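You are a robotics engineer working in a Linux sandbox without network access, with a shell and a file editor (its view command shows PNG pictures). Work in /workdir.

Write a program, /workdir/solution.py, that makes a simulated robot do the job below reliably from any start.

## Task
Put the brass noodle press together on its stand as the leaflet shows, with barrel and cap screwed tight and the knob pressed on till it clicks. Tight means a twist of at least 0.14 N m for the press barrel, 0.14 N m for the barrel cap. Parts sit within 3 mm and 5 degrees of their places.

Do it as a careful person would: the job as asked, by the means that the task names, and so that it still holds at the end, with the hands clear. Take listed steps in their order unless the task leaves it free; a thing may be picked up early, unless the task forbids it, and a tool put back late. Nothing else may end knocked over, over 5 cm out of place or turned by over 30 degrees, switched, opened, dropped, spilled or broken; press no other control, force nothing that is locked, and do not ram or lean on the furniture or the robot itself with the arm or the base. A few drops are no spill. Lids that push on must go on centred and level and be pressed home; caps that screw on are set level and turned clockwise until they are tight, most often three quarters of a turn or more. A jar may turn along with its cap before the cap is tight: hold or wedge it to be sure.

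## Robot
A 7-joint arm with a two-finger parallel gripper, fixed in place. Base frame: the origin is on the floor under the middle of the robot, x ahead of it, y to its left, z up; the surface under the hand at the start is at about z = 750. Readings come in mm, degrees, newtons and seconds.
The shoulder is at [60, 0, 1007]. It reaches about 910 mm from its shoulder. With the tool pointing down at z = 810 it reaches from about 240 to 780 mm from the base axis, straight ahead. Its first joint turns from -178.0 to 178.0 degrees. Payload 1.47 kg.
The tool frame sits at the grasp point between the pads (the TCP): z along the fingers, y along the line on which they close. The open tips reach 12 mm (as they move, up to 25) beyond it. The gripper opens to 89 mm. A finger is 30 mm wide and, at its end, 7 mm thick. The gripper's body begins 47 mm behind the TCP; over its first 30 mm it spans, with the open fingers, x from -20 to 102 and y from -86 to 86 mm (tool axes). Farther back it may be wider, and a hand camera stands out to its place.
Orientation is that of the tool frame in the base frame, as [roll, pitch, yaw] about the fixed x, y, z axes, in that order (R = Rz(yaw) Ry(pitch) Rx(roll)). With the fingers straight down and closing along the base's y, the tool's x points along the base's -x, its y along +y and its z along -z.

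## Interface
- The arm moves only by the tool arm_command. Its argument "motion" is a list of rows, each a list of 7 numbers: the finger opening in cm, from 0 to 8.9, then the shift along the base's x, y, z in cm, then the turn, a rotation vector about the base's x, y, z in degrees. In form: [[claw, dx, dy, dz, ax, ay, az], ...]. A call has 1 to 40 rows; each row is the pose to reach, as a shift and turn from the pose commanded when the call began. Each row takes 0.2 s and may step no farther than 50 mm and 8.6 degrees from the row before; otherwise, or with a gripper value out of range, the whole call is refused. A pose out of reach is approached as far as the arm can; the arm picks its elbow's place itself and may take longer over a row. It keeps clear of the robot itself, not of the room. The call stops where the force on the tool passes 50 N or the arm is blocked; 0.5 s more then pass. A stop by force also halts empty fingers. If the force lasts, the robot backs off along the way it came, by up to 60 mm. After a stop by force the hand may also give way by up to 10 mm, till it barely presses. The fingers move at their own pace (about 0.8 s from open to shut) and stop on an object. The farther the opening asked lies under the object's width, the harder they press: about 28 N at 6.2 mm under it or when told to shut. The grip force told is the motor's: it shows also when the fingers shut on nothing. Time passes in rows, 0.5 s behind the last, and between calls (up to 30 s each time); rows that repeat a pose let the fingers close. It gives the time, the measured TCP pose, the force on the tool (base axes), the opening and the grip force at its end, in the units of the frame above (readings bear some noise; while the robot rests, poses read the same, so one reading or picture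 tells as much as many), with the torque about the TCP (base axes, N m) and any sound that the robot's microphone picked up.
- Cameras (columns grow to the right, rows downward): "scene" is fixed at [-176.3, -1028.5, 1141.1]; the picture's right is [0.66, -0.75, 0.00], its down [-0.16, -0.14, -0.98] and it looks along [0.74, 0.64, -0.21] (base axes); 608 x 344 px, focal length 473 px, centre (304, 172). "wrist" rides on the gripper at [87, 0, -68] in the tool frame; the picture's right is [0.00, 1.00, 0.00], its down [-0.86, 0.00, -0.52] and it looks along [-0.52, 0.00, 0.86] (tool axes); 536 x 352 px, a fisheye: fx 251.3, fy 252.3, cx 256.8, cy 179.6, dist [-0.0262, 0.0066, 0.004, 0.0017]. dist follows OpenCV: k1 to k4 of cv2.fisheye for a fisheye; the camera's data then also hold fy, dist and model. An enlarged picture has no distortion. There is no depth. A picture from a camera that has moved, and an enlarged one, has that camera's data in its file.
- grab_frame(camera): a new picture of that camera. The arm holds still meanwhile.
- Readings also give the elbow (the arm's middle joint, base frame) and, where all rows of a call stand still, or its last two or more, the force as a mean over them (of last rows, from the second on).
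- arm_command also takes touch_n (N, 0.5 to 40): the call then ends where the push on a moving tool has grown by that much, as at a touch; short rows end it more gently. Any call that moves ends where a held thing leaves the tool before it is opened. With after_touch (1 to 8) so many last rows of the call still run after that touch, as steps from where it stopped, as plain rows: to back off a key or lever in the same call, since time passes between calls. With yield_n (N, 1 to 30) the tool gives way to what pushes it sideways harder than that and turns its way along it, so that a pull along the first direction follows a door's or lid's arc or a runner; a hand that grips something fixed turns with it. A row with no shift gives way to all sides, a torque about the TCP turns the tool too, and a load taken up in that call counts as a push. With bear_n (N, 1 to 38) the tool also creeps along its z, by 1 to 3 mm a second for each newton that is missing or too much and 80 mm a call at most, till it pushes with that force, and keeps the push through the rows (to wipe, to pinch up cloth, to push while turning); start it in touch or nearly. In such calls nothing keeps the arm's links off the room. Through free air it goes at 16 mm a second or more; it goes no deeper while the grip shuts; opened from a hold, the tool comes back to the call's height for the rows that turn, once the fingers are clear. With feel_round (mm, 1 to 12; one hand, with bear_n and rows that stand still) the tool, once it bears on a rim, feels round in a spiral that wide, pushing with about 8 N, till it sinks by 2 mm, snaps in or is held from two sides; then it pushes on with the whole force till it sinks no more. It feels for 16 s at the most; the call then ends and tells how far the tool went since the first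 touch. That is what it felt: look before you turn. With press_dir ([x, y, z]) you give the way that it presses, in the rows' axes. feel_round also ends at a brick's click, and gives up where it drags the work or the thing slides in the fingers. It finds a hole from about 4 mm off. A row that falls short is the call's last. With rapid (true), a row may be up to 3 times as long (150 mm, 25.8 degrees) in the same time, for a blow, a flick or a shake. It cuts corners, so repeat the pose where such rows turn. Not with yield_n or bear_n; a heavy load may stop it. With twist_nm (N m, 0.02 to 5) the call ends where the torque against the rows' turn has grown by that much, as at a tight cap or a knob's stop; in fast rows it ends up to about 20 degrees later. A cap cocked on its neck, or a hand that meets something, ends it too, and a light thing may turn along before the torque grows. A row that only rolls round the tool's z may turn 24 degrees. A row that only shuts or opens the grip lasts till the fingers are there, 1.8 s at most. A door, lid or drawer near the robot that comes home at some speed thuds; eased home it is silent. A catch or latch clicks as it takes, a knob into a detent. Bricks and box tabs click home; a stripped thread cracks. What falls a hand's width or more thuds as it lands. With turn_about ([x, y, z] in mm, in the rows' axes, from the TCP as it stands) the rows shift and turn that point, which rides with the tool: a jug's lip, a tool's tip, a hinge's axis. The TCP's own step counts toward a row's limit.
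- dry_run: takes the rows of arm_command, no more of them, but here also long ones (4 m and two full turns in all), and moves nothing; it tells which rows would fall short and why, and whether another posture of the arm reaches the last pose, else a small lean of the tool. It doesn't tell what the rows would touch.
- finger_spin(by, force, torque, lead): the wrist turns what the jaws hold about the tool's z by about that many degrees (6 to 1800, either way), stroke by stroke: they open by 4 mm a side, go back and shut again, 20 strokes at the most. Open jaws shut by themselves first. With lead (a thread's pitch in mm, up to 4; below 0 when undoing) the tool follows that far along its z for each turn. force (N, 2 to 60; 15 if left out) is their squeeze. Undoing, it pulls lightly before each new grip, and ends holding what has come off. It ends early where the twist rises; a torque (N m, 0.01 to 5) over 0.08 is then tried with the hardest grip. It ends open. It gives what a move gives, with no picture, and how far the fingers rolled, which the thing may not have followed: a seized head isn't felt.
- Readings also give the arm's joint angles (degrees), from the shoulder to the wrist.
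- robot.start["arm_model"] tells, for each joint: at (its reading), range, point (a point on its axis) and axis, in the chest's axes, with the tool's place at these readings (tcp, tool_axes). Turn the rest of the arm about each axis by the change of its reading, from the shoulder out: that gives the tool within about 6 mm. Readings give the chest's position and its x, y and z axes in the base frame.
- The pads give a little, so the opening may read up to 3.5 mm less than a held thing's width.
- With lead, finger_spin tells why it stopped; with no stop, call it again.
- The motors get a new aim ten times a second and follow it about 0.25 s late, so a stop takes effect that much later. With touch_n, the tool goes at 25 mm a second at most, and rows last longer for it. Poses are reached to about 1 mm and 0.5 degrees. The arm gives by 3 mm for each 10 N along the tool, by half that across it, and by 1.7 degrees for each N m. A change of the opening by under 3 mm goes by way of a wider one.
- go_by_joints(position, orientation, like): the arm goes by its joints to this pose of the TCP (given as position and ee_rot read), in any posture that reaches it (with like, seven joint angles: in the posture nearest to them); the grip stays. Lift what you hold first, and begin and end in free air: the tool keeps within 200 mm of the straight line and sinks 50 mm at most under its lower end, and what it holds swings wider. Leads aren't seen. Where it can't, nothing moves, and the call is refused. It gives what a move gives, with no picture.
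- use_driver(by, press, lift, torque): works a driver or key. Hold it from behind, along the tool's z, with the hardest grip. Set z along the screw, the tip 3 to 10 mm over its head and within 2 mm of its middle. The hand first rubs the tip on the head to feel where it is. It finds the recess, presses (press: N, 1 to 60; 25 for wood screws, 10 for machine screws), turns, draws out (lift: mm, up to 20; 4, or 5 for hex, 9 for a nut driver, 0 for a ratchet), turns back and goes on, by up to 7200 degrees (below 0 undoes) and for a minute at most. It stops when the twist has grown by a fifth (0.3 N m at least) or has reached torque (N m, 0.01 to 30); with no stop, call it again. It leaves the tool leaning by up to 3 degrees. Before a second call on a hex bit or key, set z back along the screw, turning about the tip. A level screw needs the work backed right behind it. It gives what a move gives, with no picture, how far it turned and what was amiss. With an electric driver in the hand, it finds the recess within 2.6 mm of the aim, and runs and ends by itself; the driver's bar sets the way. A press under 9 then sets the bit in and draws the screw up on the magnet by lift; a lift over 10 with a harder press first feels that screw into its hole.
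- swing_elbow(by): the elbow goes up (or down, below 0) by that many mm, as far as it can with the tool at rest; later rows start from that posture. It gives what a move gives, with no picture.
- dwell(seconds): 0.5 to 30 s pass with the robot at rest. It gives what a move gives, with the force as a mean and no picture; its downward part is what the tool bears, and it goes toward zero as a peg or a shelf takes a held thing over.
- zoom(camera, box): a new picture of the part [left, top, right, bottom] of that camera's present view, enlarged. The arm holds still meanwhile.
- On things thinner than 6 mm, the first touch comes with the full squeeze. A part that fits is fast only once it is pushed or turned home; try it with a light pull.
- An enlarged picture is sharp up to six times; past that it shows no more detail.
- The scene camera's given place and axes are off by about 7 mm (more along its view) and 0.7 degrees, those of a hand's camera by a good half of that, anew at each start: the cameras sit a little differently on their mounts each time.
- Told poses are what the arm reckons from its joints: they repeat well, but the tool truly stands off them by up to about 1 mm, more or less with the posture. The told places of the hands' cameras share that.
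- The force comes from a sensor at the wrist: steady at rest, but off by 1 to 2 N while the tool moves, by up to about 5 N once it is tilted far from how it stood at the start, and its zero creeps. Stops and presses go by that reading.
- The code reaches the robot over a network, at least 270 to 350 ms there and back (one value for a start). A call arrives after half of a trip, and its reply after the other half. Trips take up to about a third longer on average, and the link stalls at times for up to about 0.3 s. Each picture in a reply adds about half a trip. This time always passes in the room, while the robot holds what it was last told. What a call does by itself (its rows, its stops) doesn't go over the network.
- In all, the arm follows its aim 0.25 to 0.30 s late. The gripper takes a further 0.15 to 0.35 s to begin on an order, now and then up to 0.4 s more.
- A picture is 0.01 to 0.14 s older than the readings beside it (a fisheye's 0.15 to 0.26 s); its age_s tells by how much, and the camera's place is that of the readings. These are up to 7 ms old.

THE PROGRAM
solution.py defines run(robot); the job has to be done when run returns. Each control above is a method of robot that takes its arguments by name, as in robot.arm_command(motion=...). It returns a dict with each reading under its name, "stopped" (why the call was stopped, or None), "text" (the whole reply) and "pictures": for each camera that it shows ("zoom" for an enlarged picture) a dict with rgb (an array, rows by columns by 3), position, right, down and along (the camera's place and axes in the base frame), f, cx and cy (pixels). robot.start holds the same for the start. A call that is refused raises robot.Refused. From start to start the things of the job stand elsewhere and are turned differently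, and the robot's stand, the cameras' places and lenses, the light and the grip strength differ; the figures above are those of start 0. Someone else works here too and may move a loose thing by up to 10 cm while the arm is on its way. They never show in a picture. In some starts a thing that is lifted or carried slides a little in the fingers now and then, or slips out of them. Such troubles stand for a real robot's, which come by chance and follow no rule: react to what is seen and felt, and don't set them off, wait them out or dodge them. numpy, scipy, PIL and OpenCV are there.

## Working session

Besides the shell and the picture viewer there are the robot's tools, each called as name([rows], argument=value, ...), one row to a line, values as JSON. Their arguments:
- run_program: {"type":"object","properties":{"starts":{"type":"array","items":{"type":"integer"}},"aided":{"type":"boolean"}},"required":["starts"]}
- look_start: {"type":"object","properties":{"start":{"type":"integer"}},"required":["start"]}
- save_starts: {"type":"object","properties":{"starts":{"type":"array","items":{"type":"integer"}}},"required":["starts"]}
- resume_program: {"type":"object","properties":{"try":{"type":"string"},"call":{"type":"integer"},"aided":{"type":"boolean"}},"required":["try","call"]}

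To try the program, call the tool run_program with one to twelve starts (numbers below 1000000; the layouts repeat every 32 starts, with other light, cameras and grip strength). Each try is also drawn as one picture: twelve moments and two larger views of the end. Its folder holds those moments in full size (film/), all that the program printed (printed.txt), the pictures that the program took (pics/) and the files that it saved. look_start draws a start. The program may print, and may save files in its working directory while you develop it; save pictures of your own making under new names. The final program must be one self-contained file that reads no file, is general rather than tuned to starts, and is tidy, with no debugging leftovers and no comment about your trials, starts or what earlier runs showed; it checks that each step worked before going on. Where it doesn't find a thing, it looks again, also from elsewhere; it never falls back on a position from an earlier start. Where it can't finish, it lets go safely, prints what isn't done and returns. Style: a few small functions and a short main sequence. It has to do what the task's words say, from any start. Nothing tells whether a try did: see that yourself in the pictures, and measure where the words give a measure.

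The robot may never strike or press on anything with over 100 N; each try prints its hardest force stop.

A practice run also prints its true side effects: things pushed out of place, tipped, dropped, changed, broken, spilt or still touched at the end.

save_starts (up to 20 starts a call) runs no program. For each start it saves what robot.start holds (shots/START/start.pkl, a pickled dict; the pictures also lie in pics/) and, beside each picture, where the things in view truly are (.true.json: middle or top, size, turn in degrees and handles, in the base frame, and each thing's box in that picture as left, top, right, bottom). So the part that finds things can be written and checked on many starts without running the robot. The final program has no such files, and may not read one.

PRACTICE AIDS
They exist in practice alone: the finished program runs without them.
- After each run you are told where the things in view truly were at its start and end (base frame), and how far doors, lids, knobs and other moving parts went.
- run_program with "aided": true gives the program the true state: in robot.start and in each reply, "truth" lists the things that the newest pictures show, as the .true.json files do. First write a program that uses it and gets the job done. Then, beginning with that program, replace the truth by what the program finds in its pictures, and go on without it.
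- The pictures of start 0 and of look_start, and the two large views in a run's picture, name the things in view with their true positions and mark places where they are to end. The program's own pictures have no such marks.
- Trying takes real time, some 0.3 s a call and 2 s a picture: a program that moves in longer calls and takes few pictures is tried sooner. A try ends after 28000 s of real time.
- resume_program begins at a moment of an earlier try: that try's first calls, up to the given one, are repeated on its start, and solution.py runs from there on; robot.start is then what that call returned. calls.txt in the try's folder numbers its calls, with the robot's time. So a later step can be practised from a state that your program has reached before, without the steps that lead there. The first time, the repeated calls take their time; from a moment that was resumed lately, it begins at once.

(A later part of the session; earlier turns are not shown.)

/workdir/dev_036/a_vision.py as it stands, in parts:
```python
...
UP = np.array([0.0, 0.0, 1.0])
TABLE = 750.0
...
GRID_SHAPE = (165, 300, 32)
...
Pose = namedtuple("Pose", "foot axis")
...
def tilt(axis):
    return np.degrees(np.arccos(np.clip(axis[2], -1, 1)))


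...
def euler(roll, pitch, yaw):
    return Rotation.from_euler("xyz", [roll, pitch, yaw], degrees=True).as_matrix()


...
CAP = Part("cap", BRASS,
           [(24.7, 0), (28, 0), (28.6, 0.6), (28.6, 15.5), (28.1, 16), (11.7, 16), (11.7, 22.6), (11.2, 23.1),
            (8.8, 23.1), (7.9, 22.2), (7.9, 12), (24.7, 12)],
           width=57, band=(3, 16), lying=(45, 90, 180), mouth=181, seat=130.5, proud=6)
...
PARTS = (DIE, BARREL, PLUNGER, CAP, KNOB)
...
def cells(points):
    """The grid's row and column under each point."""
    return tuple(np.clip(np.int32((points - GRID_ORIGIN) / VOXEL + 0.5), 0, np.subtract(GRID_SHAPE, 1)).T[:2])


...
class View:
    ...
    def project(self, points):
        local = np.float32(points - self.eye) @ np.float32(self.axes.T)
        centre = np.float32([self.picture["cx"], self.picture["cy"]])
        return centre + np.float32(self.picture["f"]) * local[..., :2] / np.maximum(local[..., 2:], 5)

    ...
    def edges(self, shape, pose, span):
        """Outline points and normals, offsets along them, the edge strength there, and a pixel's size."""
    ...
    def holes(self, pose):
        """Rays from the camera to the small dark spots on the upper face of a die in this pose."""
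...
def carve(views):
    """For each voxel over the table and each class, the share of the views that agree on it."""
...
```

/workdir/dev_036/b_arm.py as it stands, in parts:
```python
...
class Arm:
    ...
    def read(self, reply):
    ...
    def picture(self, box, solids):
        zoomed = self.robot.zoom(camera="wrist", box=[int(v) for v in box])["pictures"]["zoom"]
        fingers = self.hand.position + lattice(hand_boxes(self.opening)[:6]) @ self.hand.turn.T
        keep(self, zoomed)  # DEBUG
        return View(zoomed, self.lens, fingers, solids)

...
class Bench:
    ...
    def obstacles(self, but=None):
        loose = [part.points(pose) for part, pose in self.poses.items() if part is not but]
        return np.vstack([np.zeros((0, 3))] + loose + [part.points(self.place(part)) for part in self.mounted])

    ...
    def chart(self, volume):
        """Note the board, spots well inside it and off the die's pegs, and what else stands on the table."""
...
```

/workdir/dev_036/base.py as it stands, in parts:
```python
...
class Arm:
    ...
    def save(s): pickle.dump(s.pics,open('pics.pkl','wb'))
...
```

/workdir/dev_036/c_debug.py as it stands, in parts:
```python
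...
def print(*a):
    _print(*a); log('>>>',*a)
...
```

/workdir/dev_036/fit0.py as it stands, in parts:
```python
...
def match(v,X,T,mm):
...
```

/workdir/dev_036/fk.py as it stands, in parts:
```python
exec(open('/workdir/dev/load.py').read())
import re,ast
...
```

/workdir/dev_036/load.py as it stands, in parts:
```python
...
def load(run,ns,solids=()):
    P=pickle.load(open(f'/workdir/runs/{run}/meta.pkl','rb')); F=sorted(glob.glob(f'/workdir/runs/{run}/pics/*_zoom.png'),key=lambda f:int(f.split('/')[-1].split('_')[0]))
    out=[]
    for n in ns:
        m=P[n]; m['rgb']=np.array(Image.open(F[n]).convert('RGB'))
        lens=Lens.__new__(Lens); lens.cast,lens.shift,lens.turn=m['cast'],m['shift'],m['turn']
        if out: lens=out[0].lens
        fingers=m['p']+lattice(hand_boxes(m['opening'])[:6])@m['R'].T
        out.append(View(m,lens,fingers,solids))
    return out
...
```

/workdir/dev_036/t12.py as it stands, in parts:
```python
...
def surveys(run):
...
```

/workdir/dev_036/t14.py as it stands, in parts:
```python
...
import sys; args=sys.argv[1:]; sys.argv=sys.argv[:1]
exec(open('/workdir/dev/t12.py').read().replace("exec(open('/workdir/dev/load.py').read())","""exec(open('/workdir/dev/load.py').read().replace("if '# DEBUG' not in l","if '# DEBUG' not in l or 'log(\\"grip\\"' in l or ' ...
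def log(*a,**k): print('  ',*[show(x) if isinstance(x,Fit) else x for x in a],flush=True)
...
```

run_program(starts=[248,249,250,251,225,234,236,237], aided=true)

```text
start 248: the program ran to its end; ended at 1908 s after 632 calls; force stops 3, the hardest at 63 N; side effects: sev cap on the floor; picture: runs/036_start248/film.png
truly, at the start (base frame, mm): press stand middle [586.0, -368.0, 780.0], turned -5.0 degrees; noodle die middle [503.0, -140.0, 769.0], turned -90.0 degrees; plunger middle [604.0, 26.0, 817.0], turned -42.0 degrees; press barrel middle [593.0, -188.0, 805.0], turned -22.0 degrees; barrel cap middle [440.0, 26.0, 769.0], turned -34.0 degrees; wooden knob middle [521.0, 118.0, 775.0], turned 95.0 degrees
truly, at the end (base frame, mm): press stand middle [590.0, -377.0, 780.0], turned -14.0 degrees; plunger middle [588.0, -387.0, 874.0], turned -74.0 degrees; press barrel middle [590.0, -377.0, 845.0], turned -32.0 degrees; wooden knob middle [521.0, 118.0, 775.0], turned 95.0 degrees; tumbler middle [730.0, -155.0, 796.0], turned -90.0 degrees; bread crumb middle [810.0, -300.0, 752.0], turned -90.0 degrees; mug middle [865.0, -175.0, 797.0], turned 110.0 degrees; leaflet middle [874.0, -559.0, 883.0], turned -92.0 degrees; press board middle [558.0, -40.0, 758.0], turned -90.0 degrees; teaspoon middle [695.0, -20.0, 757.0], turned -84.0 degrees
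Setback: test drop of the die.
Setback: test drop of the barrel.
Setback: test drop of the plunger.
Setback: test drop of the cap.
Setback: the fingers did not close on the cap.
Setback: the arm did not get through.
Setback: the cap is not where it was.
Setback: the arm did not get through.
Setback: the arm did not get through.
Setback: the arm did not get through.
Not done: fitting the cap, knob.

start 249: the program ran to its end; ended at 1512 s after 509 calls; force stops 0; side effects: none; picture: runs/036_start249/film.png
truly, at the start (base frame, mm): press stand middle [626.0, -327.0, 780.0], turned 86.0 degrees; noodle die middle [495.0, -122.0, 769.0], turned -91.0 degrees; plunger middle [628.0, 22.0, 817.0], turned -177.0 degrees; press barrel middle [621.0, -70.0, 805.0], turned 87.0 degrees; barrel cap middle [469.0, 58.0, 769.0], turned -128.0 degrees; wooden knob middle [480.0, -228.0, 767.0], turned -26.0 degrees
truly, at the end (base frame, mm): press stand middle [626.0, -327.0, 780.0], turned 85.0 degrees; plunger middle [627.0, -327.0, 872.0], turned 65.0 degrees; press barrel middle [626.0, -327.0, 845.0], turned 116.0 degrees; barrel cap middle [626.0, -327.0, 892.0], turned -172.0 degrees; wooden knob middle [627.0, -327.0, 935.0], turned -22.0 degrees; tumbler middle [730.0, -155.0, 796.0], turned -90.0 degrees; bread crumb middle [798.0, -303.0, 752.0], turned 60.0 degrees; bread crumb middle [810.0, -300.0, 752.0], turned -90.0 degrees; bread crumb middle [814.0, -313.0, 752.0], turned -40.0 degrees; bread crumb middle [817.0, -289.0, 752.0], turned 10.0 degrees; leaflet middle [847.0, -554.0, 883.0], turned -85.0 degrees; mug middle [865.0, -175.0, 797.0], turned 110.0 degrees; teaspoon middle [695.0, -20.0, 757.0], turned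 -84.0 degrees; press board middle [553.0, -23.0, 758.0], turned -91.0 degrees
Setback: test drop of the die.
Setback: test drop of the barrel.
Setback: test drop of the plunger.
Setback: test drop of the cap.
Setback: test drop of the knob.
The press is put together.

start 250: the program ran to its end; ended at 1238 s after 463 calls; force stops 0; side effects: none; picture: runs/036_start250/film.png
truly, at the start (base frame, mm): press stand middle [569.0, -222.0, 780.0], turned -154.0 degrees; noodle die middle [553.0, 10.0, 769.0], turned -90.0 degrees; plunger middle [505.0, 226.0, 817.0], turned 48.0 degrees; press barrel middle [665.0, -40.0, 805.0], turned -103.0 degrees; barrel cap middle [625.0, 138.0, 769.0], turned 16.0 degrees; wooden knob middle [653.0, 343.0, 767.0], turned -24.0 degrees; press board middle [608.0, 110.0, 758.0], turned -90.0 degrees; tumbler middle [780.0, -5.0, 796.0], turned -90.0 degrees; teaspoon middle [745.0, 130.0, 757.0], turned -84.0 degrees
truly, at the end (base frame, mm): press stand middle [569.0, -222.0, 780.0], turned -154.0 degrees; noodle die middle [570.0, -222.0, 810.0], turned -118.0 degrees; plunger middle [505.0, 226.0, 817.0], turned 48.0 degrees; press barrel middle [817.0, -169.0, 778.0], turned 150.0 degrees; barrel cap middle [625.0, 138.0, 769.0], turned 16.0 degrees; wooden knob middle [653.0, 343.0, 767.0], turned -24.0 degrees; tumbler middle [780.0, -5.0, 796.0], turned -90.0 degrees; bread crumb middle [867.0, -139.0, 752.0], turned 10.0 degrees; mug middle [915.0, -25.0, 797.0], turned 110.0 degrees; teaspoon middle [745.0, 130.0, 757.0], turned -84.0 degrees; press board middle [608.0, 110.0, 758.0], turned -90.0 degrees; leaflet middle [896.0, -413.0, 883.0], turned -96.0 degrees; small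 bowl middle [1062.0, -35.0, 781.0], turned -90.0 degrees; tumbler middle [1085.0, -150.0, 796.0], turned -90.0 degrees; salt shaker middle [1110.0, -250.0, 794.0], turned -90.0 degrees
Setback: test drop of the die.
Setback: test drop of the barrel.
Setback: the arm did not get through.
Setback: the arm did not get through.
Setback: the arm did not get through.
Setback: the arm did not get through.
Setback: the arm did not get through.
Setback: the arm did not get through.
Not done: fitting the barrel, plunger, cap, knob.

start 251: the program ran to its end; ended at 1661 s after 567 calls; force stops 0; side effects: none; picture: runs/036_start251/film.png
truly, at the start (base frame, mm): press stand middle [564.0, -252.0, 780.0], turned -134.0 degrees; noodle die middle [446.0, -37.0, 769.0], turned -86.0 degrees; plunger middle [402.0, -196.0, 763.0], turned 149.0 degrees; press barrel middle [572.0, -69.0, 805.0], turned -144.0 degrees; barrel cap middle [430.0, 115.0, 769.0], turned 92.0 degrees; wooden knob middle [507.0, 217.0, 775.0], turned -50.0 degrees; leaflet middle [790.0, -450.0, 883.0], turned -91.0 degrees
truly, at the end (base frame, mm): press stand middle [564.0, -252.0, 780.0], turned -134.0 degrees; plunger middle [564.0, -252.0, 872.0], turned -156.0 degrees; press barrel middle [564.0, -252.0, 845.0], turned 33.0 degrees; barrel cap middle [564.0, -252.0, 892.0], turned 35.0 degrees; wooden knob middle [564.0, -252.0, 935.0], turned 46.0 degrees; leaflet middle [790.0, -450.0, 883.0], turned -91.0 degrees; tumbler middle [680.0, -55.0, 796.0], turned -90.0 degrees; mug middle [815.0, -75.0, 797.0], turned 110.0 degrees
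Setback: test drop of the die.
Setback: test drop of the barrel.
Setback: test drop of the plunger.
Setback: test drop of the cap.
Setback: test drop of the knob.
The press is put together.

start 225: the program ran to its end; ended at 1640 s after 556 calls; force stops 0; side effects: none; picture: runs/036_start225/film.png
truly, at the start (base frame, mm): press stand middle [573.0, -392.0, 780.0], turned 23.0 degrees; noodle die middle [487.0, -139.0, 769.0], turned -89.0 degrees; plunger middle [552.0, 214.0, 763.0], turned 36.0 degrees; press barrel middle [572.0, -167.0, 805.0], turned 123.0 degrees; barrel cap middle [466.0, -60.0, 769.0], turned 46.0 degrees; wooden knob middle [556.0, -40.0, 775.0], turned -53.0 degrees
truly, at the end (base frame, mm): press stand middle [488.0, -444.0, 780.0], turned 20.0 degrees; press barrel middle [488.0, -444.0, 845.0], turned -94.0 degrees; barrel cap middle [488.0, -444.0, 892.0], turned -16.0 degrees; wooden knob middle [488.0, -444.0, 935.0], turned -84.0 degrees; leaflet middle [809.0, -552.0, 883.0], turned -92.0 degrees
Setback: test drop of the die.
Setback: test drop of the barrel.
Setback: test drop of the plunger.
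Setback: test drop of the cap.
Setback: test drop of the knob.
The press is put together.

start 234: the program ran to its end; ended at 2627 s after 858 calls; force stops 0; side effects: sev knob on the floor; picture: runs/036_start234/film.png
truly, at the start (base frame, mm): press stand middle [583.0, -292.0, 780.0], turned -30.0 degrees; noodle die middle [493.0, -46.0, 769.0], turned -91.0 degrees; plunger middle [562.0, -188.0, 770.0], turned -2.0 degrees; press barrel middle [471.0, 35.0, 805.0], turned -103.0 degrees; barrel cap middle [429.0, 120.0, 768.0], turned -86.0 degrees; wooden knob middle [464.0, -174.0, 767.0], turned 36.0 degrees; press board middle [550.0, 54.0, 758.0], turned -91.0 degrees; tumbler middle [730.0, -55.0, 796.0], turned -90.0 degrees
truly, at the end (base frame, mm): press stand middle [584.0, -292.0, 780.0], turned -32.0 degrees; plunger middle [585.0, -291.0, 872.0], turned -27.0 degrees; press barrel middle [584.0, -292.0, 845.0], turned -135.0 degrees; barrel cap middle [584.0, -292.0, 892.0], turned -127.0 degrees; wooden knob middle [317.0, -237.0, 17.0], turned -6.0 degrees; toothpick holder middle [478.0, -711.0, 764.0], turned -46.0 degrees; holder cap middle [454.0, -734.0, 764.0], turned -49.0 degrees; curry plate middle [496.0, -867.0, 764.0], turned -50.0 degrees
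Setback: test drop of the die.
Setback: the die slipped out of the fingers.
Setback: test drop of the barrel.
Setback: the plunger slipped out of the fingers.
Setback: test drop of the plunger.
Setback: test drop of the cap.
Setback: test drop of the knob.
Setback: the knob is not where it was.
Setback: the knob is not where it was.
Setback: the knob is not where it was.
Setback: the knob is not where it was.
Setback: the knob is not where it was.
Setback: the knob is not where it was.
Not done: fitting the knob.

start 236: the program ran to its end; ended at 935 s after 340 calls; force stops 0; side effects: none; picture: runs/036_start236/film.png
truly, at the start (base frame, mm): press stand middle [604.0, -271.0, 780.0], turned -156.0 degrees; noodle die middle [503.0, -40.0, 769.0], turned -90.0 degrees; plunger middle [538.0, 162.0, 817.0], turned 9.0 degrees; press barrel middle [461.0, -128.0, 802.0], turned 77.0 degrees; barrel cap middle [453.0, 161.0, 769.0], turned 126.0 degrees; wooden knob middle [623.0, 251.0, 768.0], turned -9.0 degrees
truly, at the end (base frame, mm): press stand middle [604.0, -271.0, 780.0], turned -156.0 degrees; noodle die middle [604.0, -239.0, 753.0], turned -176.0 degrees; plunger middle [538.0, 162.0, 817.0], turned 9.0 degrees; press barrel middle [461.0, -128.0, 802.0], turned 77.0 degrees; barrel cap middle [453.0, 161.0, 769.0], turned 126.0 degrees; wooden knob middle [623.0, 251.0, 768.0], turned -9.0 degrees; tumbler middle [730.0, -55.0, 796.0], turned -90.0 degrees; leaflet middle [879.0, -467.0, 883.0], turned -89.0 degrees; mug middle [865.0, -75.0, 797.0], turned 110.0 degrees; press board middle [558.0, 60.0, 758.0], turned -90.0 degrees; teaspoon middle [695.0, 80.0, 757.0], turned -84.0 degrees
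Setback: test drop of the die.
Setback: the die is not where it was.
Setback: the die is not where it was.
Setback: the die is not where it was.
Setback: the die is not where it was.
Setback: the die is not where it was.
Setback: the die is not where it was.
Not done: fitting the die, barrel, plunger, cap, knob.

start 237: the program ran to its end; ended at 2562 s after 898 calls; force stops 0; side effects: none; picture: runs/036_start237/film.png
truly, at the start (base frame, mm): press stand middle [520.0, -313.0, 780.0], turned 37.0 degrees; noodle die middle [499.0, -92.0, 769.0], turned -88.0 degrees; plunger middle [638.0, -237.0, 763.0], turned 35.0 degrees; press barrel middle [732.0, -223.0, 797.0], turned -37.0 degrees; barrel cap middle [488.0, -10.0, 769.0], turned -82.0 degrees; wooden knob middle [560.0, 237.0, 767.0], turned -145.0 degrees; press board middle [551.0, 10.0, 758.0], turned -88.0 degrees
truly, at the end (base frame, mm): press stand middle [520.0, -313.0, 780.0], turned 36.0 degrees; plunger middle [519.0, -313.0, 872.0], turned 20.0 degrees; press barrel middle [520.0, -313.0, 845.0], turned -49.0 degrees; barrel cap middle [520.0, -313.0, 892.0], turned -107.0 degrees; wooden knob middle [519.0, -313.0, 935.0], turned -80.0 degrees; leaflet middle [832.0, -502.0, 883.0], turned -85.0 degrees; tumbler middle [730.0, -105.0, 796.0], turned -90.0 degrees
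Setback: test drop of the die.
Setback: test drop of the barrel.
Setback: the fingers met something on their way to the barrel.
Setback: the fingers met something on their way to the barrel.
Setback: test drop of the plunger.
Setback: the plunger slipped out of the fingers.
Setback: the plunger slipped out of the fingers.
Setback: test drop of the cap.
Setback: the knob slipped out of the fingers.
Setback: test drop of the knob.
The press is put together.
```

```bash
cd /workdir; grep -v "stops so far" runs/036_start248/log.txt | sed -n '/TEST DROP cap/,$p' | grep -v "survey \(knob\)" | cut -c1-250; grep -h "TEST DROP" runs/036_start{250,234,236}/log.txt
```

```text
945 TEST DROP cap [439.  26. 881.] 7 33
948    ! heard: thud, thud
948 >>> Setback: test drop of the cap.
1026 stand 0.50 [ 586.4 -367.8  750. ] tilt 0.0 to -101 [ 0.32 -0.98 -3.39] [-0.22 -0.51 -0.17]
1026 survey cap 0.23 [ 610.3 -323.3  783.8] tilt 108.5 to -177
1068 locate cap 0.27 [ 615.3 -322.9  789.9] tilt 96.7 to -133 #123
1068 grip cap cost 336 bite 10 yaw 77 slant 112 rest 90
1098 last look cap 0.22 [ 615.9 -322.9  789.6] tilt 96.7 to -133 #126
1106 >>> Setback: the fingers did not close on the cap.
1111    short by 6.5 [-22.8, 40.6, -4.7, 59.2, -11.3, 84.7, -71.6] 
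1207 stand 0.50 [ 590.  -376.9  750. ] tilt 0.0 to -55 [ 0.7  -0.75 -3.22] [-0.18 -0.63 -0.06]
1207 survey cap 0.23 [ 572.6 -353.8  837.9] tilt 93.3 to 86
1248 locate cap 0.52 [ 592.6 -369.6  768.6] tilt 33.6 to -102 #144
1248 grip cap cost 599 bite 2.7 yaw -56 slant -15 rest 0
1282    short by 15.3 [-45.5, 50.6, 4.5, 62.6, 15.1, 74.4, 43.5] 
1282 >>> Setback: the arm did not get through.
1364 stand 0.48 [ 589.8 -376.9  750. ] tilt 0.0 to -59 [ 0.49 -0.69 -3.36] [-0.2  -0.62 -0.04]
1364 survey cap 0.24 [ 578.  -327.6  796. ] tilt 59.8 to -14
1405 locate cap 0.00 [ 577.4 -329.9  797.9] tilt 61.1 to -28 #161
1405 >>> Setback: the cap is not where it was.
1507 stand 0.50 [ 589.8 -377.   750. ] tilt 0.0 to -53 [ 0.84 -1.01 -3.08] [-0.2  -0.63 -0.02]
1507 survey cap 0.28 [ 617.1 -332.5  792.8] tilt 103.6 to 173
1548 locate cap 0.46 [ 588.1 -380.   757.2] tilt 24.0 to -89 #178
1548 grip cap cost 611 bite 2.7 yaw 4 slant -15 rest 0
1574    short by 69.9 [-49.7, 41.7, 7.0, 73.3, 21.5, 66.3, -23.4] 
1574 >>> Setback: the arm did not get through.
1676 stand 0.48 [ 590.  -376.8  750. ] tilt 0.0 to -58 [ 0.67 -1.18 -3.36] [-0.25 -0.61 -0.1 ]
1676 survey cap 0.26 [ 575.5 -359.9  830.7] tilt 93.0 to 111
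1717 locate cap 0.44 [ 589.3 -377.9  789.3] tilt 175.1 to 104 #198
1717 grip cap cost 783 bite 7.8 yaw 75 slant -160 rest 90
1751    short by 10.3 [-25.4, 57.1, -6.8, 50.5, -9.5, 83.3, -68.7] 
1751 >>> Setback: the arm did not get through.
1832 stand 0.50 [ 590.  -376.7  750. ] tilt 0.0 to -87 [ 0.67 -0.8  -3.27] [-0.19 -0.59 -0.07]
1832 survey cap 0.23 [ 617.4 -332.4  792.6] tilt 103.5 to 172
1873 locate cap 0.26 [ 619.1 -337.5  786.9] tilt 74.5 to 166 #215
1873 grip cap cost 665 bite 20 yaw 18 slant 64 rest 45
1904    short by 49.9 [-32.4, 28.1, -0.3, 93.5, 1.9, 44.8, -19.7] 
1904 >>> Setback: the arm did not get through.
1904 >>> Not done: fitting the cap, knob.
1908    short by 5.5 [-32.1, 25.1, -0.6, 87.4, 1.9, 54.5, -19.2] 
148 TEST DROP die [ 556. -102.  809.] 13 17
343 TEST DROP barrel [ 602. -126.  820.] 7 11
143 TEST DROP die [504. -71. 798.] 3 11
482 TEST DROP barrel [518. -83. 802.] 8 16
1076 TEST DROP plunger [ 581. -178.  809.] 7 13
1312 TEST DROP cap [450. 105. 778.] 4 25
1736 TEST DROP knob [ 583. -246.  925.] 17 19
141 TEST DROP die [ 599. -202.  822.] 17 19
```

```bash
cd /workdir && cat > /tmp/o.py <<'EOF'
exec(open('/workdir/dev/load.py').read())
run='036_start248'; P=pickle.load(open(f'/workdir/runs/{run}/meta.pkl','rb')); ims=[]
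for n in (123,144,178,198,215):
    v=load(run,[n])[0]; im=v.picture['rgb'].copy()
    for p in v.project(v.edges(CAP,Pose(*P[n]['pose']),1)[0]): cv2.circle(im,tuple(int(round(float(c))) for c in p),1,(0,255,255),-1)
    ims.append(cv2.resize(im,(380,380)))
run='036_start236'; P=pickle.load(open(f'/workdir/runs/{run}/meta.pkl','rb'))
ims+=[cv2.resize(v.picture['rgb'],(380,380)) for v in load(run,[27,28,29,30,31])]
Image.fromarray(np.vstack([np.hstack(ims[:5]),np.hstack(ims[5:])])).save('/tmp/m.png')
EOF
python3 /tmp/o.py; awk '$1>=936 && $1<=950 || $1>=1270 && $1<=1285|| $1>=1568 && $1<=1577' runs/036_start248/trace.txt | cut -c1-250; grep -v "stops so far" runs/036_start236/log.txt | grep "die" | cut -c1-150 | head -24
```

```text
938.3 [423.4, 26.7, 871.2] [-163.2, -5.0, -75.7] F [-0.4, 0.0, -0.2] M [-0.03, -0.06, -0.01] o 70.0 0.1 J [2, -22, 3, 162, -2, 22, 82] []
939.6 [424.0, 27.0, 820.2] [-163.2, -5.0, -75.7] F [0.2, 0.0, 0.2] M [-0.01, 0.02, 0.0] o 70.0 0.1 J [-1, -11, 5, 164, -5, 9, 84] []
942.9 [436.0, 26.1, 782.5] [-163.3, -4.3, -75.7] F [-0.2, -0.2, 0.2] M [0.0, -0.03, 0.0] o 70.0 0.0 J [-7, 1, 8, 162, -18, 1, 93] []
945.3 [436.0, 26.2, 782.4] [-163.3, -4.3, -75.7] F [-0.1, -0.2, 0.1] M [0.01, -0.03, 0.0] o 56.7 28.3 J [-7, 1, 8, 162, -17, 0, 93] []
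948.3 [457.6, 6.2, 878.1] [180.0, 0.0, -75.9] F [-0.1, 0.0, 0.0] M [-0.03, -0.02, 0.0] o 62.3 0.0 J [-3, -6, 4, 140, 1, 47, 76] ['heard: thud, thud']
950.0 [457.3, 6.5, 878.1] [-179.9, -0.1, -75.9] F [0.2, 0.1, 0.1] M [-0.04, 0.01, 0.0] o 75.6 0.1 J [-3, -7, 4, 140, 0, 46, 76] []
1272.4 [473.3, -285.4, 968.2] [-179.8, -0.2, -54.9] F [0.4, -0.6, 0.4] M [0.07, 0.05, -0.01] o 69.6 0.1 J [-23, 6, -12, 110, 2, 64, 19] []
1275.3 [445.8, -276.6, 1099.3] [-179.7, -0.1, -91.9] F [0.6, -0.3, -0.1] M [0.02, 0.07, -0.01] o 69.6 0.1 J [-22, -1, -14, 96, 0, 84, 56] []
1277.5 [506.3, -320.4, 1099.9] [179.9, 0.2, -92.0] F [0.2, 0.0, 0.1] M [-0.02, 0.03, -0.01] o 69.6 0.2 J [-36, 16, 1, 75, 0, 89, 56] []
1282.0 [583.7, -391.7, 846.0] [-172.9, 18.0, -89.8] F [-0.7, 0.0, 2.2] M [-0.02, -0.01, 0.01] o 69.6 0.1 J [-46, 51, 4, 63, 15, 74, 44] ['stops so far: 1, the hardest at 50 N', 'stopped in row 17: the force on the tool passed its limit at 50 N (the r
1284.5 [584.4, -393.1, 845.8] [-172.9, 17.9, -89.8] F [0.2, -0.3, 0.3] M [0.01, 0.02, 0.01] o 82.2 0.0 J [-46, 51, 4, 62, 15, 75, 44] ['stops so far: 1, the hardest at 50 N']
1569.2 [501.9, -328.0, 1099.2] [-179.9, 0.3, -32.5] F [0.0, -0.5, 0.2] M [0.05, -0.04, 0.01] o 69.6 0.0 J [-36, 16, 0, 75, 0, 90, -4] ['stops so far: 1, the hardest at 50 N']
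1573.9 [583.3, -400.2, 889.1] [-156.5, -6.3, -31.4] F [-0.5, -1.8, 2.4] M [0.1, 0.04, 0.07] o 73.1 0.1 J [-50, 42, 7, 73, 22, 66, -23] ['stops so far: 2, the hardest at 63 N', 'stopped in row 19: the force on the tool passed its limit at 63 N (the re
1575.1 [583.9, -401.0, 886.7] [-157.2, -5.4, -31.6] F [-0.3, -2.1, 0.4] M [0.08, 0.0, 0.04] o 86.4 0.0 J [-49, 42, 6, 72, 21, 67, -22] ['stops so far: 2, the hardest at 63 N']
79 survey die 0.56 [503.3 -39.9 767.1] tilt 4.1 to 21
123 locate die 0.68 [503.4 -40.  766.3] tilt 0.6 to -109 #14
123 offset die [-101.4  230.7  -40.9] 0.2
123 grip die cost 36 bite 2.5 yaw 35 slant 0 rest 0
136 last look die 0.68 [503.3 -40.  766.1] tilt 0.0 to 37 #17
141 TEST DROP die [ 599. -202.  822.] 17 19
146 >>> Setback: test drop of the die.
227 survey die 0.52 [ 604.9 -270.7  806.3] tilt 3.5 to 18
268 locate die 0.05 [ 605.3 -271.1  806.2] tilt 2.9 to 145 #32
268 >>> Setback: the die is not where it was.
368 survey die 0.50 [ 604.6 -270.8  806.2] tilt 3.3 to 57
409 locate die 0.05 [ 605.2 -270.9  806.1] tilt 3.6 to 151 #52
409 >>> Setback: the die is not where it was.
494 survey die 0.52 [ 604.9 -270.9  806. ] tilt 3.0 to 23
537 locate die 0.05 [ 605.1 -271.4  806. ] tilt 3.0 to 147 #69
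537 >>> Setback: the die is not where it was.
620 survey die 0.48 [ 604.9 -270.6  807.2] tilt 1.9 to 50
662 locate die 0.05 [ 605.  -270.9  805.9] tilt 2.8 to 146 #86
662 >>> Setback: the die is not where it was.
763 survey die 0.51 [ 605.  -270.9  805.9] tilt 3.1 to 79
804 locate die 0.05 [ 604.9 -271.1  806.2] tilt 3.3 to 143 #106
804 >>> Setback: the die is not where it was.
889 survey die 0.52 [ 604.5 -270.5  806.7] tilt 2.6 to -2
931 locate die 0.05 [ 605.1 -270.9  806.1] tilt 3.3 to 142 #123
```

View /tmp/m.png

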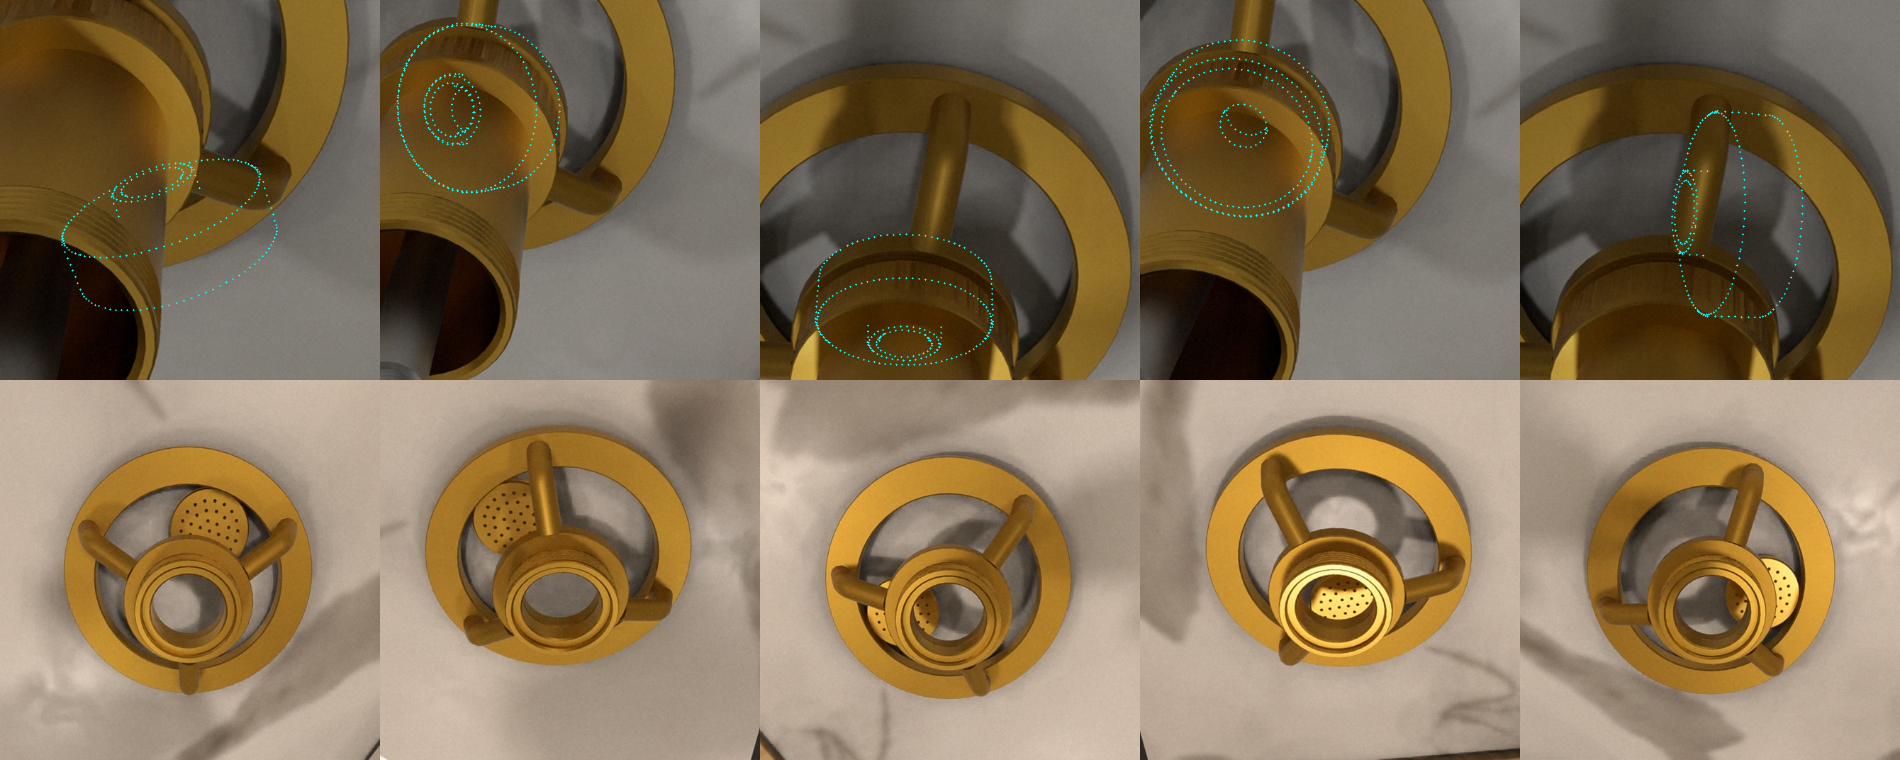

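```bash
cd /workdir && cat > dev/t16.py <<'EOF'
# clutter maps of first surveys
import sys; args=sys.argv[1:]; sys.argv=sys.argv[:1]
exec(open('/workdir/dev/t12.py').read())
def parse(s):
    m=re.match(r'(\S+) \[(.*?)\] tilt (\S+) to (\S+)',s)
    return Pose(np.array(m.group(2).split(),float),euler(0,float(m.group(3)),float(m.group(4)))@UP)
ims=[]
for arg in args:
    run,k=arg.split(':'); T,b,ns,old=list(surveys(run))[int(k)]
    for p in PARTS:
        if p.name in old and old[p.name]!='none': b.poses[p]=parse(old[p.name])
    V=load(run,ns[1:]); b.chart(carve(V))
    im=np.zeros((*GRID_SHAPE[:2],3),np.uint8); im[cells(b.board)]=(90,60,30); im[cells(np.vstack([b.obstacles()]))]=(200,200,200)
    h=np.zeros(GRID_SHAPE[:2]); np.maximum.at(h,cells(b.clutter),b.clutter[:,2]-TABLE)
    im[h>0]=cv2.applyColorMap(np.uint8(h*2.1),cv2.COLORMAP_JET)[...,::-1][h>0]
    im=cv2.resize(im[::-1,::-1],None,fx=1.6,fy=1.6,interpolation=cv2.INTER_NEAREST); cv2.putText(im,arg,(4,14),0,.45,(0,255,0),1); im[:,-1]=im[-1]=255; ims.append(im)
ims+=[ims[0]*0]*(-len(ims)%3)
Image.fromarray(np.vstack([np.hstack(ims[i:i+3]) for i in range(0,len(ims),3)])).save('/tmp/m.png')
EOF
python3 dev/t16.py 036_start248:0 036_start248:1 036_start248:2 036_start248:3 032_start205:0 032_start146:1 031_start173:1 036_start234:5 036_start250:1 036_start251:2 036_start225:1 036_start237:2
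```

```text
(no output)
```

View /tmp/m.png

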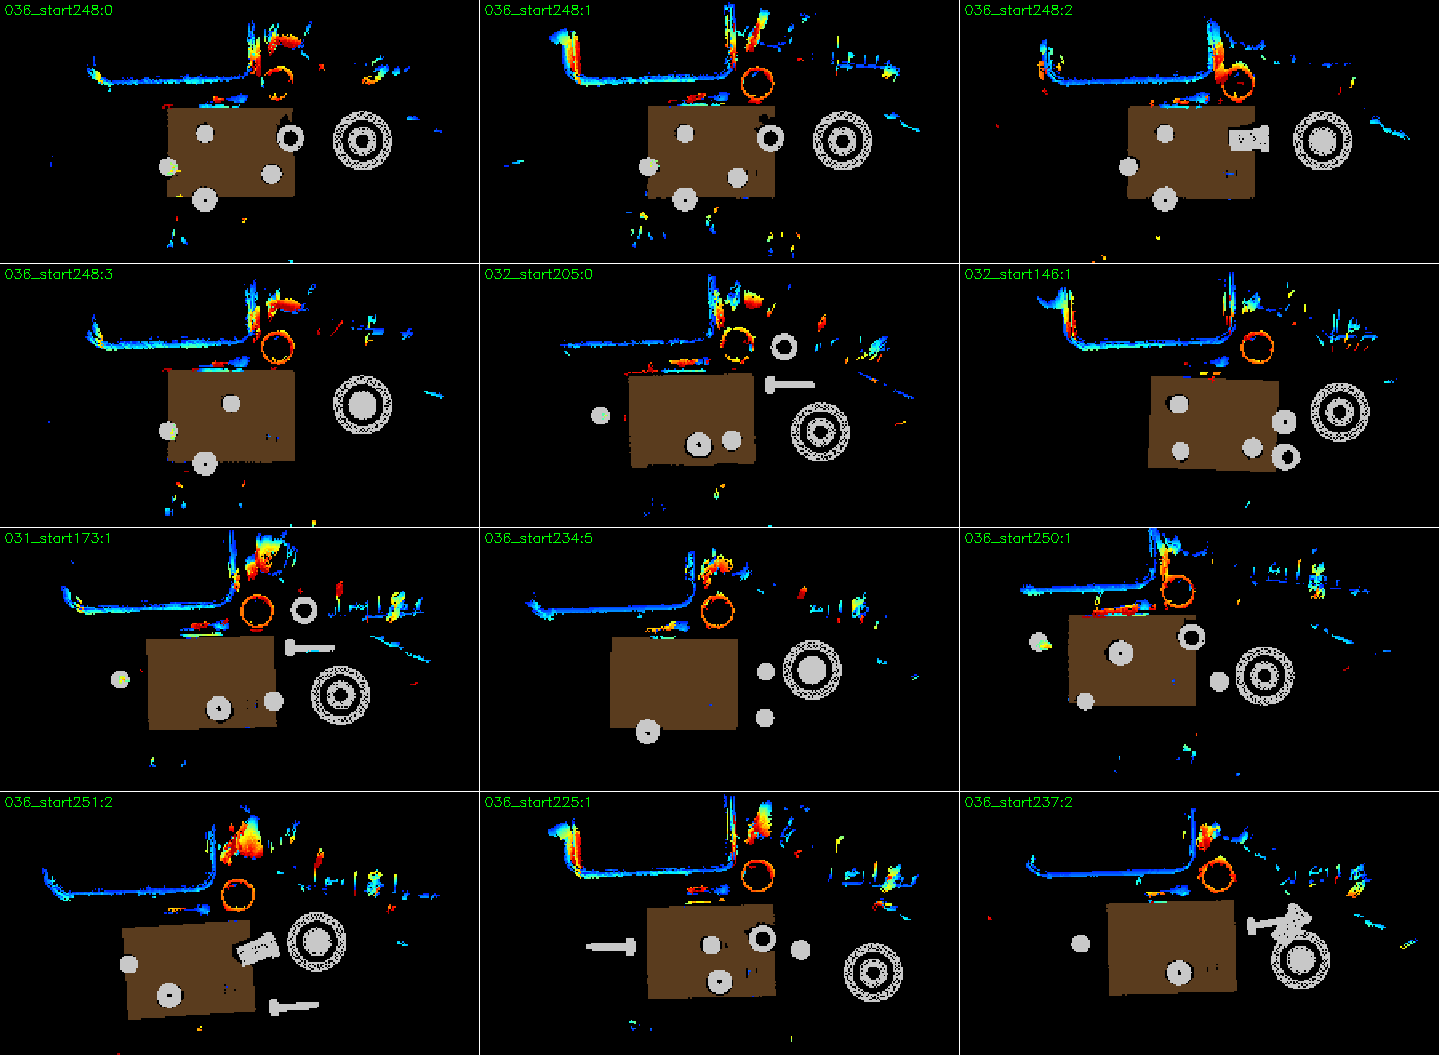

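```bash
cd /workdir && cat > dev/t17.py <<'EOF'
import sys; args=sys.argv[1:]; sys.argv=sys.argv[:1]
exec(open('/workdir/dev/t12.py').read())
def parse(s):
    m=re.match(r'(\S+) \[(.*?)\] tilt (\S+) to (\S+)',s)
    return Pose(np.array(m.group(2).split(),float),euler(0,float(m.group(3)),float(m.group(4)))@UP)
for d in sorted(glob.glob('/workdir/runs/03[256]_start*')):
    run=d.split('/')[-1]
    for T,b,ns,old in list(surveys(run))[:2]:
        if 'die' in old and old['die']!='none':
            pose=parse(old['die']); print(run,T,pose.foot.round(),round(tilt(pose.axis)),sorted(len(v.holes(pose)) for v in load(run,ns[1:]))[::-1][:5],end='   ')
    P=pickle.load(open(d+'/meta.pkl','rb')); ns=[n for n,m in enumerate(P) if m.get('part')=='die' and m.get('tag')=='locate' and m['pose'][0][2]>800][:3]
    print('seat',[len(v.holes(Pose(*P[ns[0]]['pose']))) for v in load(run,ns)] if ns else None)
EOF
python3 dev/t17.py | sed 's/0[0-9][0-9]_start//g'
```

```text
114 80.0 [ 480. -192.  767.] 3 [35, 16, 0, 0, 0]   114 265.0 [ 480. -192.  769.] 10 [37, 37, 0, 0, 0]   seat [37, 36, 37]
116 77.0 [553. -40. 766.] 2 [37, 37, 32, 27, 10]   116 224.0 [571. -28. 763.] 15 [37, 36, 31, 27, 7]   seat [37, 37, 37]
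146 78.0 [ 480. -192.  768.] 2 [38, 37, 37, 37, 37]   146 263.0 [ 480. -192.  767.] 5 [37, 37, 37, 37, 37]   seat [37, 35, 37]
193 77.0 [ 490. -139.  767.] 6 [37, 37, 0, 0, 0]   seat [37, 37, 37]
202 76.0 [494. -45. 768.] 6 [37, 36, 34, 33, 25]   seat [37, 37, 37]
204 76.0 [504. -41. 767.] 5 [32, 27, 25, 1, 0]   204 225.0 [572. -30. 758.] 0 [37, 34, 5, 0, 0]   seat [37, 37, 37]
205 76.0 [498. -91. 767.] 1 [32, 32, 29, 26, 25]   205 221.0 [ 508. -173.  751.] 3 [38, 37, 37, 37, 37]   seat None
218 77.0 [554.  10. 766.] 2 [37, 37, 0, 0, 0]   seat [37, 37, 37]
219 77.0 [447. -36. 768.] 6 [34, 31, 23, 22, 0]   seat [37, 37, 37]
50 77.0 [ 480. -191.  768.] 3 [37, 37, 37, 33, 33]   50 263.0 [ 480. -191.  768.] 6 [37, 37, 37, 37, 37]   seat [37, 36, 37]
52 79.0 [553. -40. 766.] 1 [35, 19, 0, 0, 0]   seat [37, 37, 37]
84 76.0 [553. -40. 766.] 0 [37, 37, 37, 37, 33]   84 222.0 [555. -41. 766.] 1 [37, 37, 37, 37, 37]   seat [37, 37, 37]
240 79.0 [584. -34. 766.] 2 [37, 37, 27, 22, 2]   240 216.0 [584. -34. 766.] 2 [37, 19, 12, 1, 0]   seat [37, 37, 37]
241 86.0 [480. -57. 768.] 2 [37, 37, 35, 33, 32]   241 234.0 [489. -83. 764.] 14 [37, 37, 37, 36, 28]   seat [37, 37, 37]
242 77.0 [ 481. -191.  768.] 2 [37, 36, 0, 0, 0]   242 264.0 [ 481. -192.  768.] 7 [37, 37, 0, 0, 0]   seat [37, 37, 37]
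243 86.0 [ 448. -208.  769.] 8 [31, 31, 0, 0, 0]   243 235.0 [ 454. -232.  763.] 14 [28, 20, 2, 0, 0]   seat [37, 37, 37]
244 76.0 [553. -40. 767.] 1 [32, 30, 28, 26, 25]   244 220.0 [575. -88. 758.] 2 [37, 37, 37, 37, 37]   seat [37, 37, 37]
245 79.0 [584.   5. 766.] 2 [33, 32, 32, 28, 23]   245 210.0 [584.   4. 766.] 1 [37, 37, 37, 29, 23]   seat [37, 37, 37]
246 78.0 [503. -40. 767.] 5 [31, 31, 0, 0, 0]   246 224.0 [501. -58. 765.] 21 [32, 6, 0, 0, 0]   seat [37, 37, 37]
247 80.0 [503. -90. 767.] 2 [37, 35, 0, 0, 0]   247 231.0 [ 529. -163.  755.] 15 [37, 37, 0, 0, 0]   seat [37, 37, 37]
225 80.0 [ 487. -140.  768.] 4 [37, 37, 37, 34, 23]   225 228.0 [ 544. -263.  751.] 1 [37, 37, 37, 37, 32]   seat [37, 37, 37]
234 78.0 [493. -45. 768.] 5 [37, 37, 0, 0, 0]   234 227.0 [500. -65. 764.] 16 [29, 8, 0, 0, 0]   seat [37, 37, 37]
236 79.0 [503. -40. 767.] 4 [37, 36, 34, 32, 16]   236 227.0 [ 605. -271.  806.] 4 [19, 6, 3, 0, 0]   seat [6, 6, 0]
237 73.0 [498. -92. 767.] 4 [37, 30, 0, 0, 0]   237 216.0 [ 506. -186.  750.] 1 [37, 37, 37, 37, 5]   seat [37, 37, 37]
248 77.0 [ 504. -140.  768.] 3 [37, 37, 37, 17, 16]   248 218.0 [ 494. -105.  763.] 12 [37, 37, 21, 18, 2]   seat [37, 37, 37]
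249 80.0 [ 495. -122.  767.] 2 [37, 37, 24, 9, 5]   249 227.0 [ 513. -147.  764.] 15 [37, 37, 28, 27, 1]   seat [37, 37, 37]
250 86.0 [554.   9. 766.] 1 [37, 37, 14, 13, 8]   250 231.0 [ 555. -109.  750.] 1 [37, 37, 37, 36, 26]   seat [37, 37, 37]
251 81.0 [447. -37. 768.] 6 [37, 37, 36, 32, 27]   251 228.0 [441.   1. 759.] 5 [37, 37, 37, 34, 22]   seat [37, 37, 37]
```

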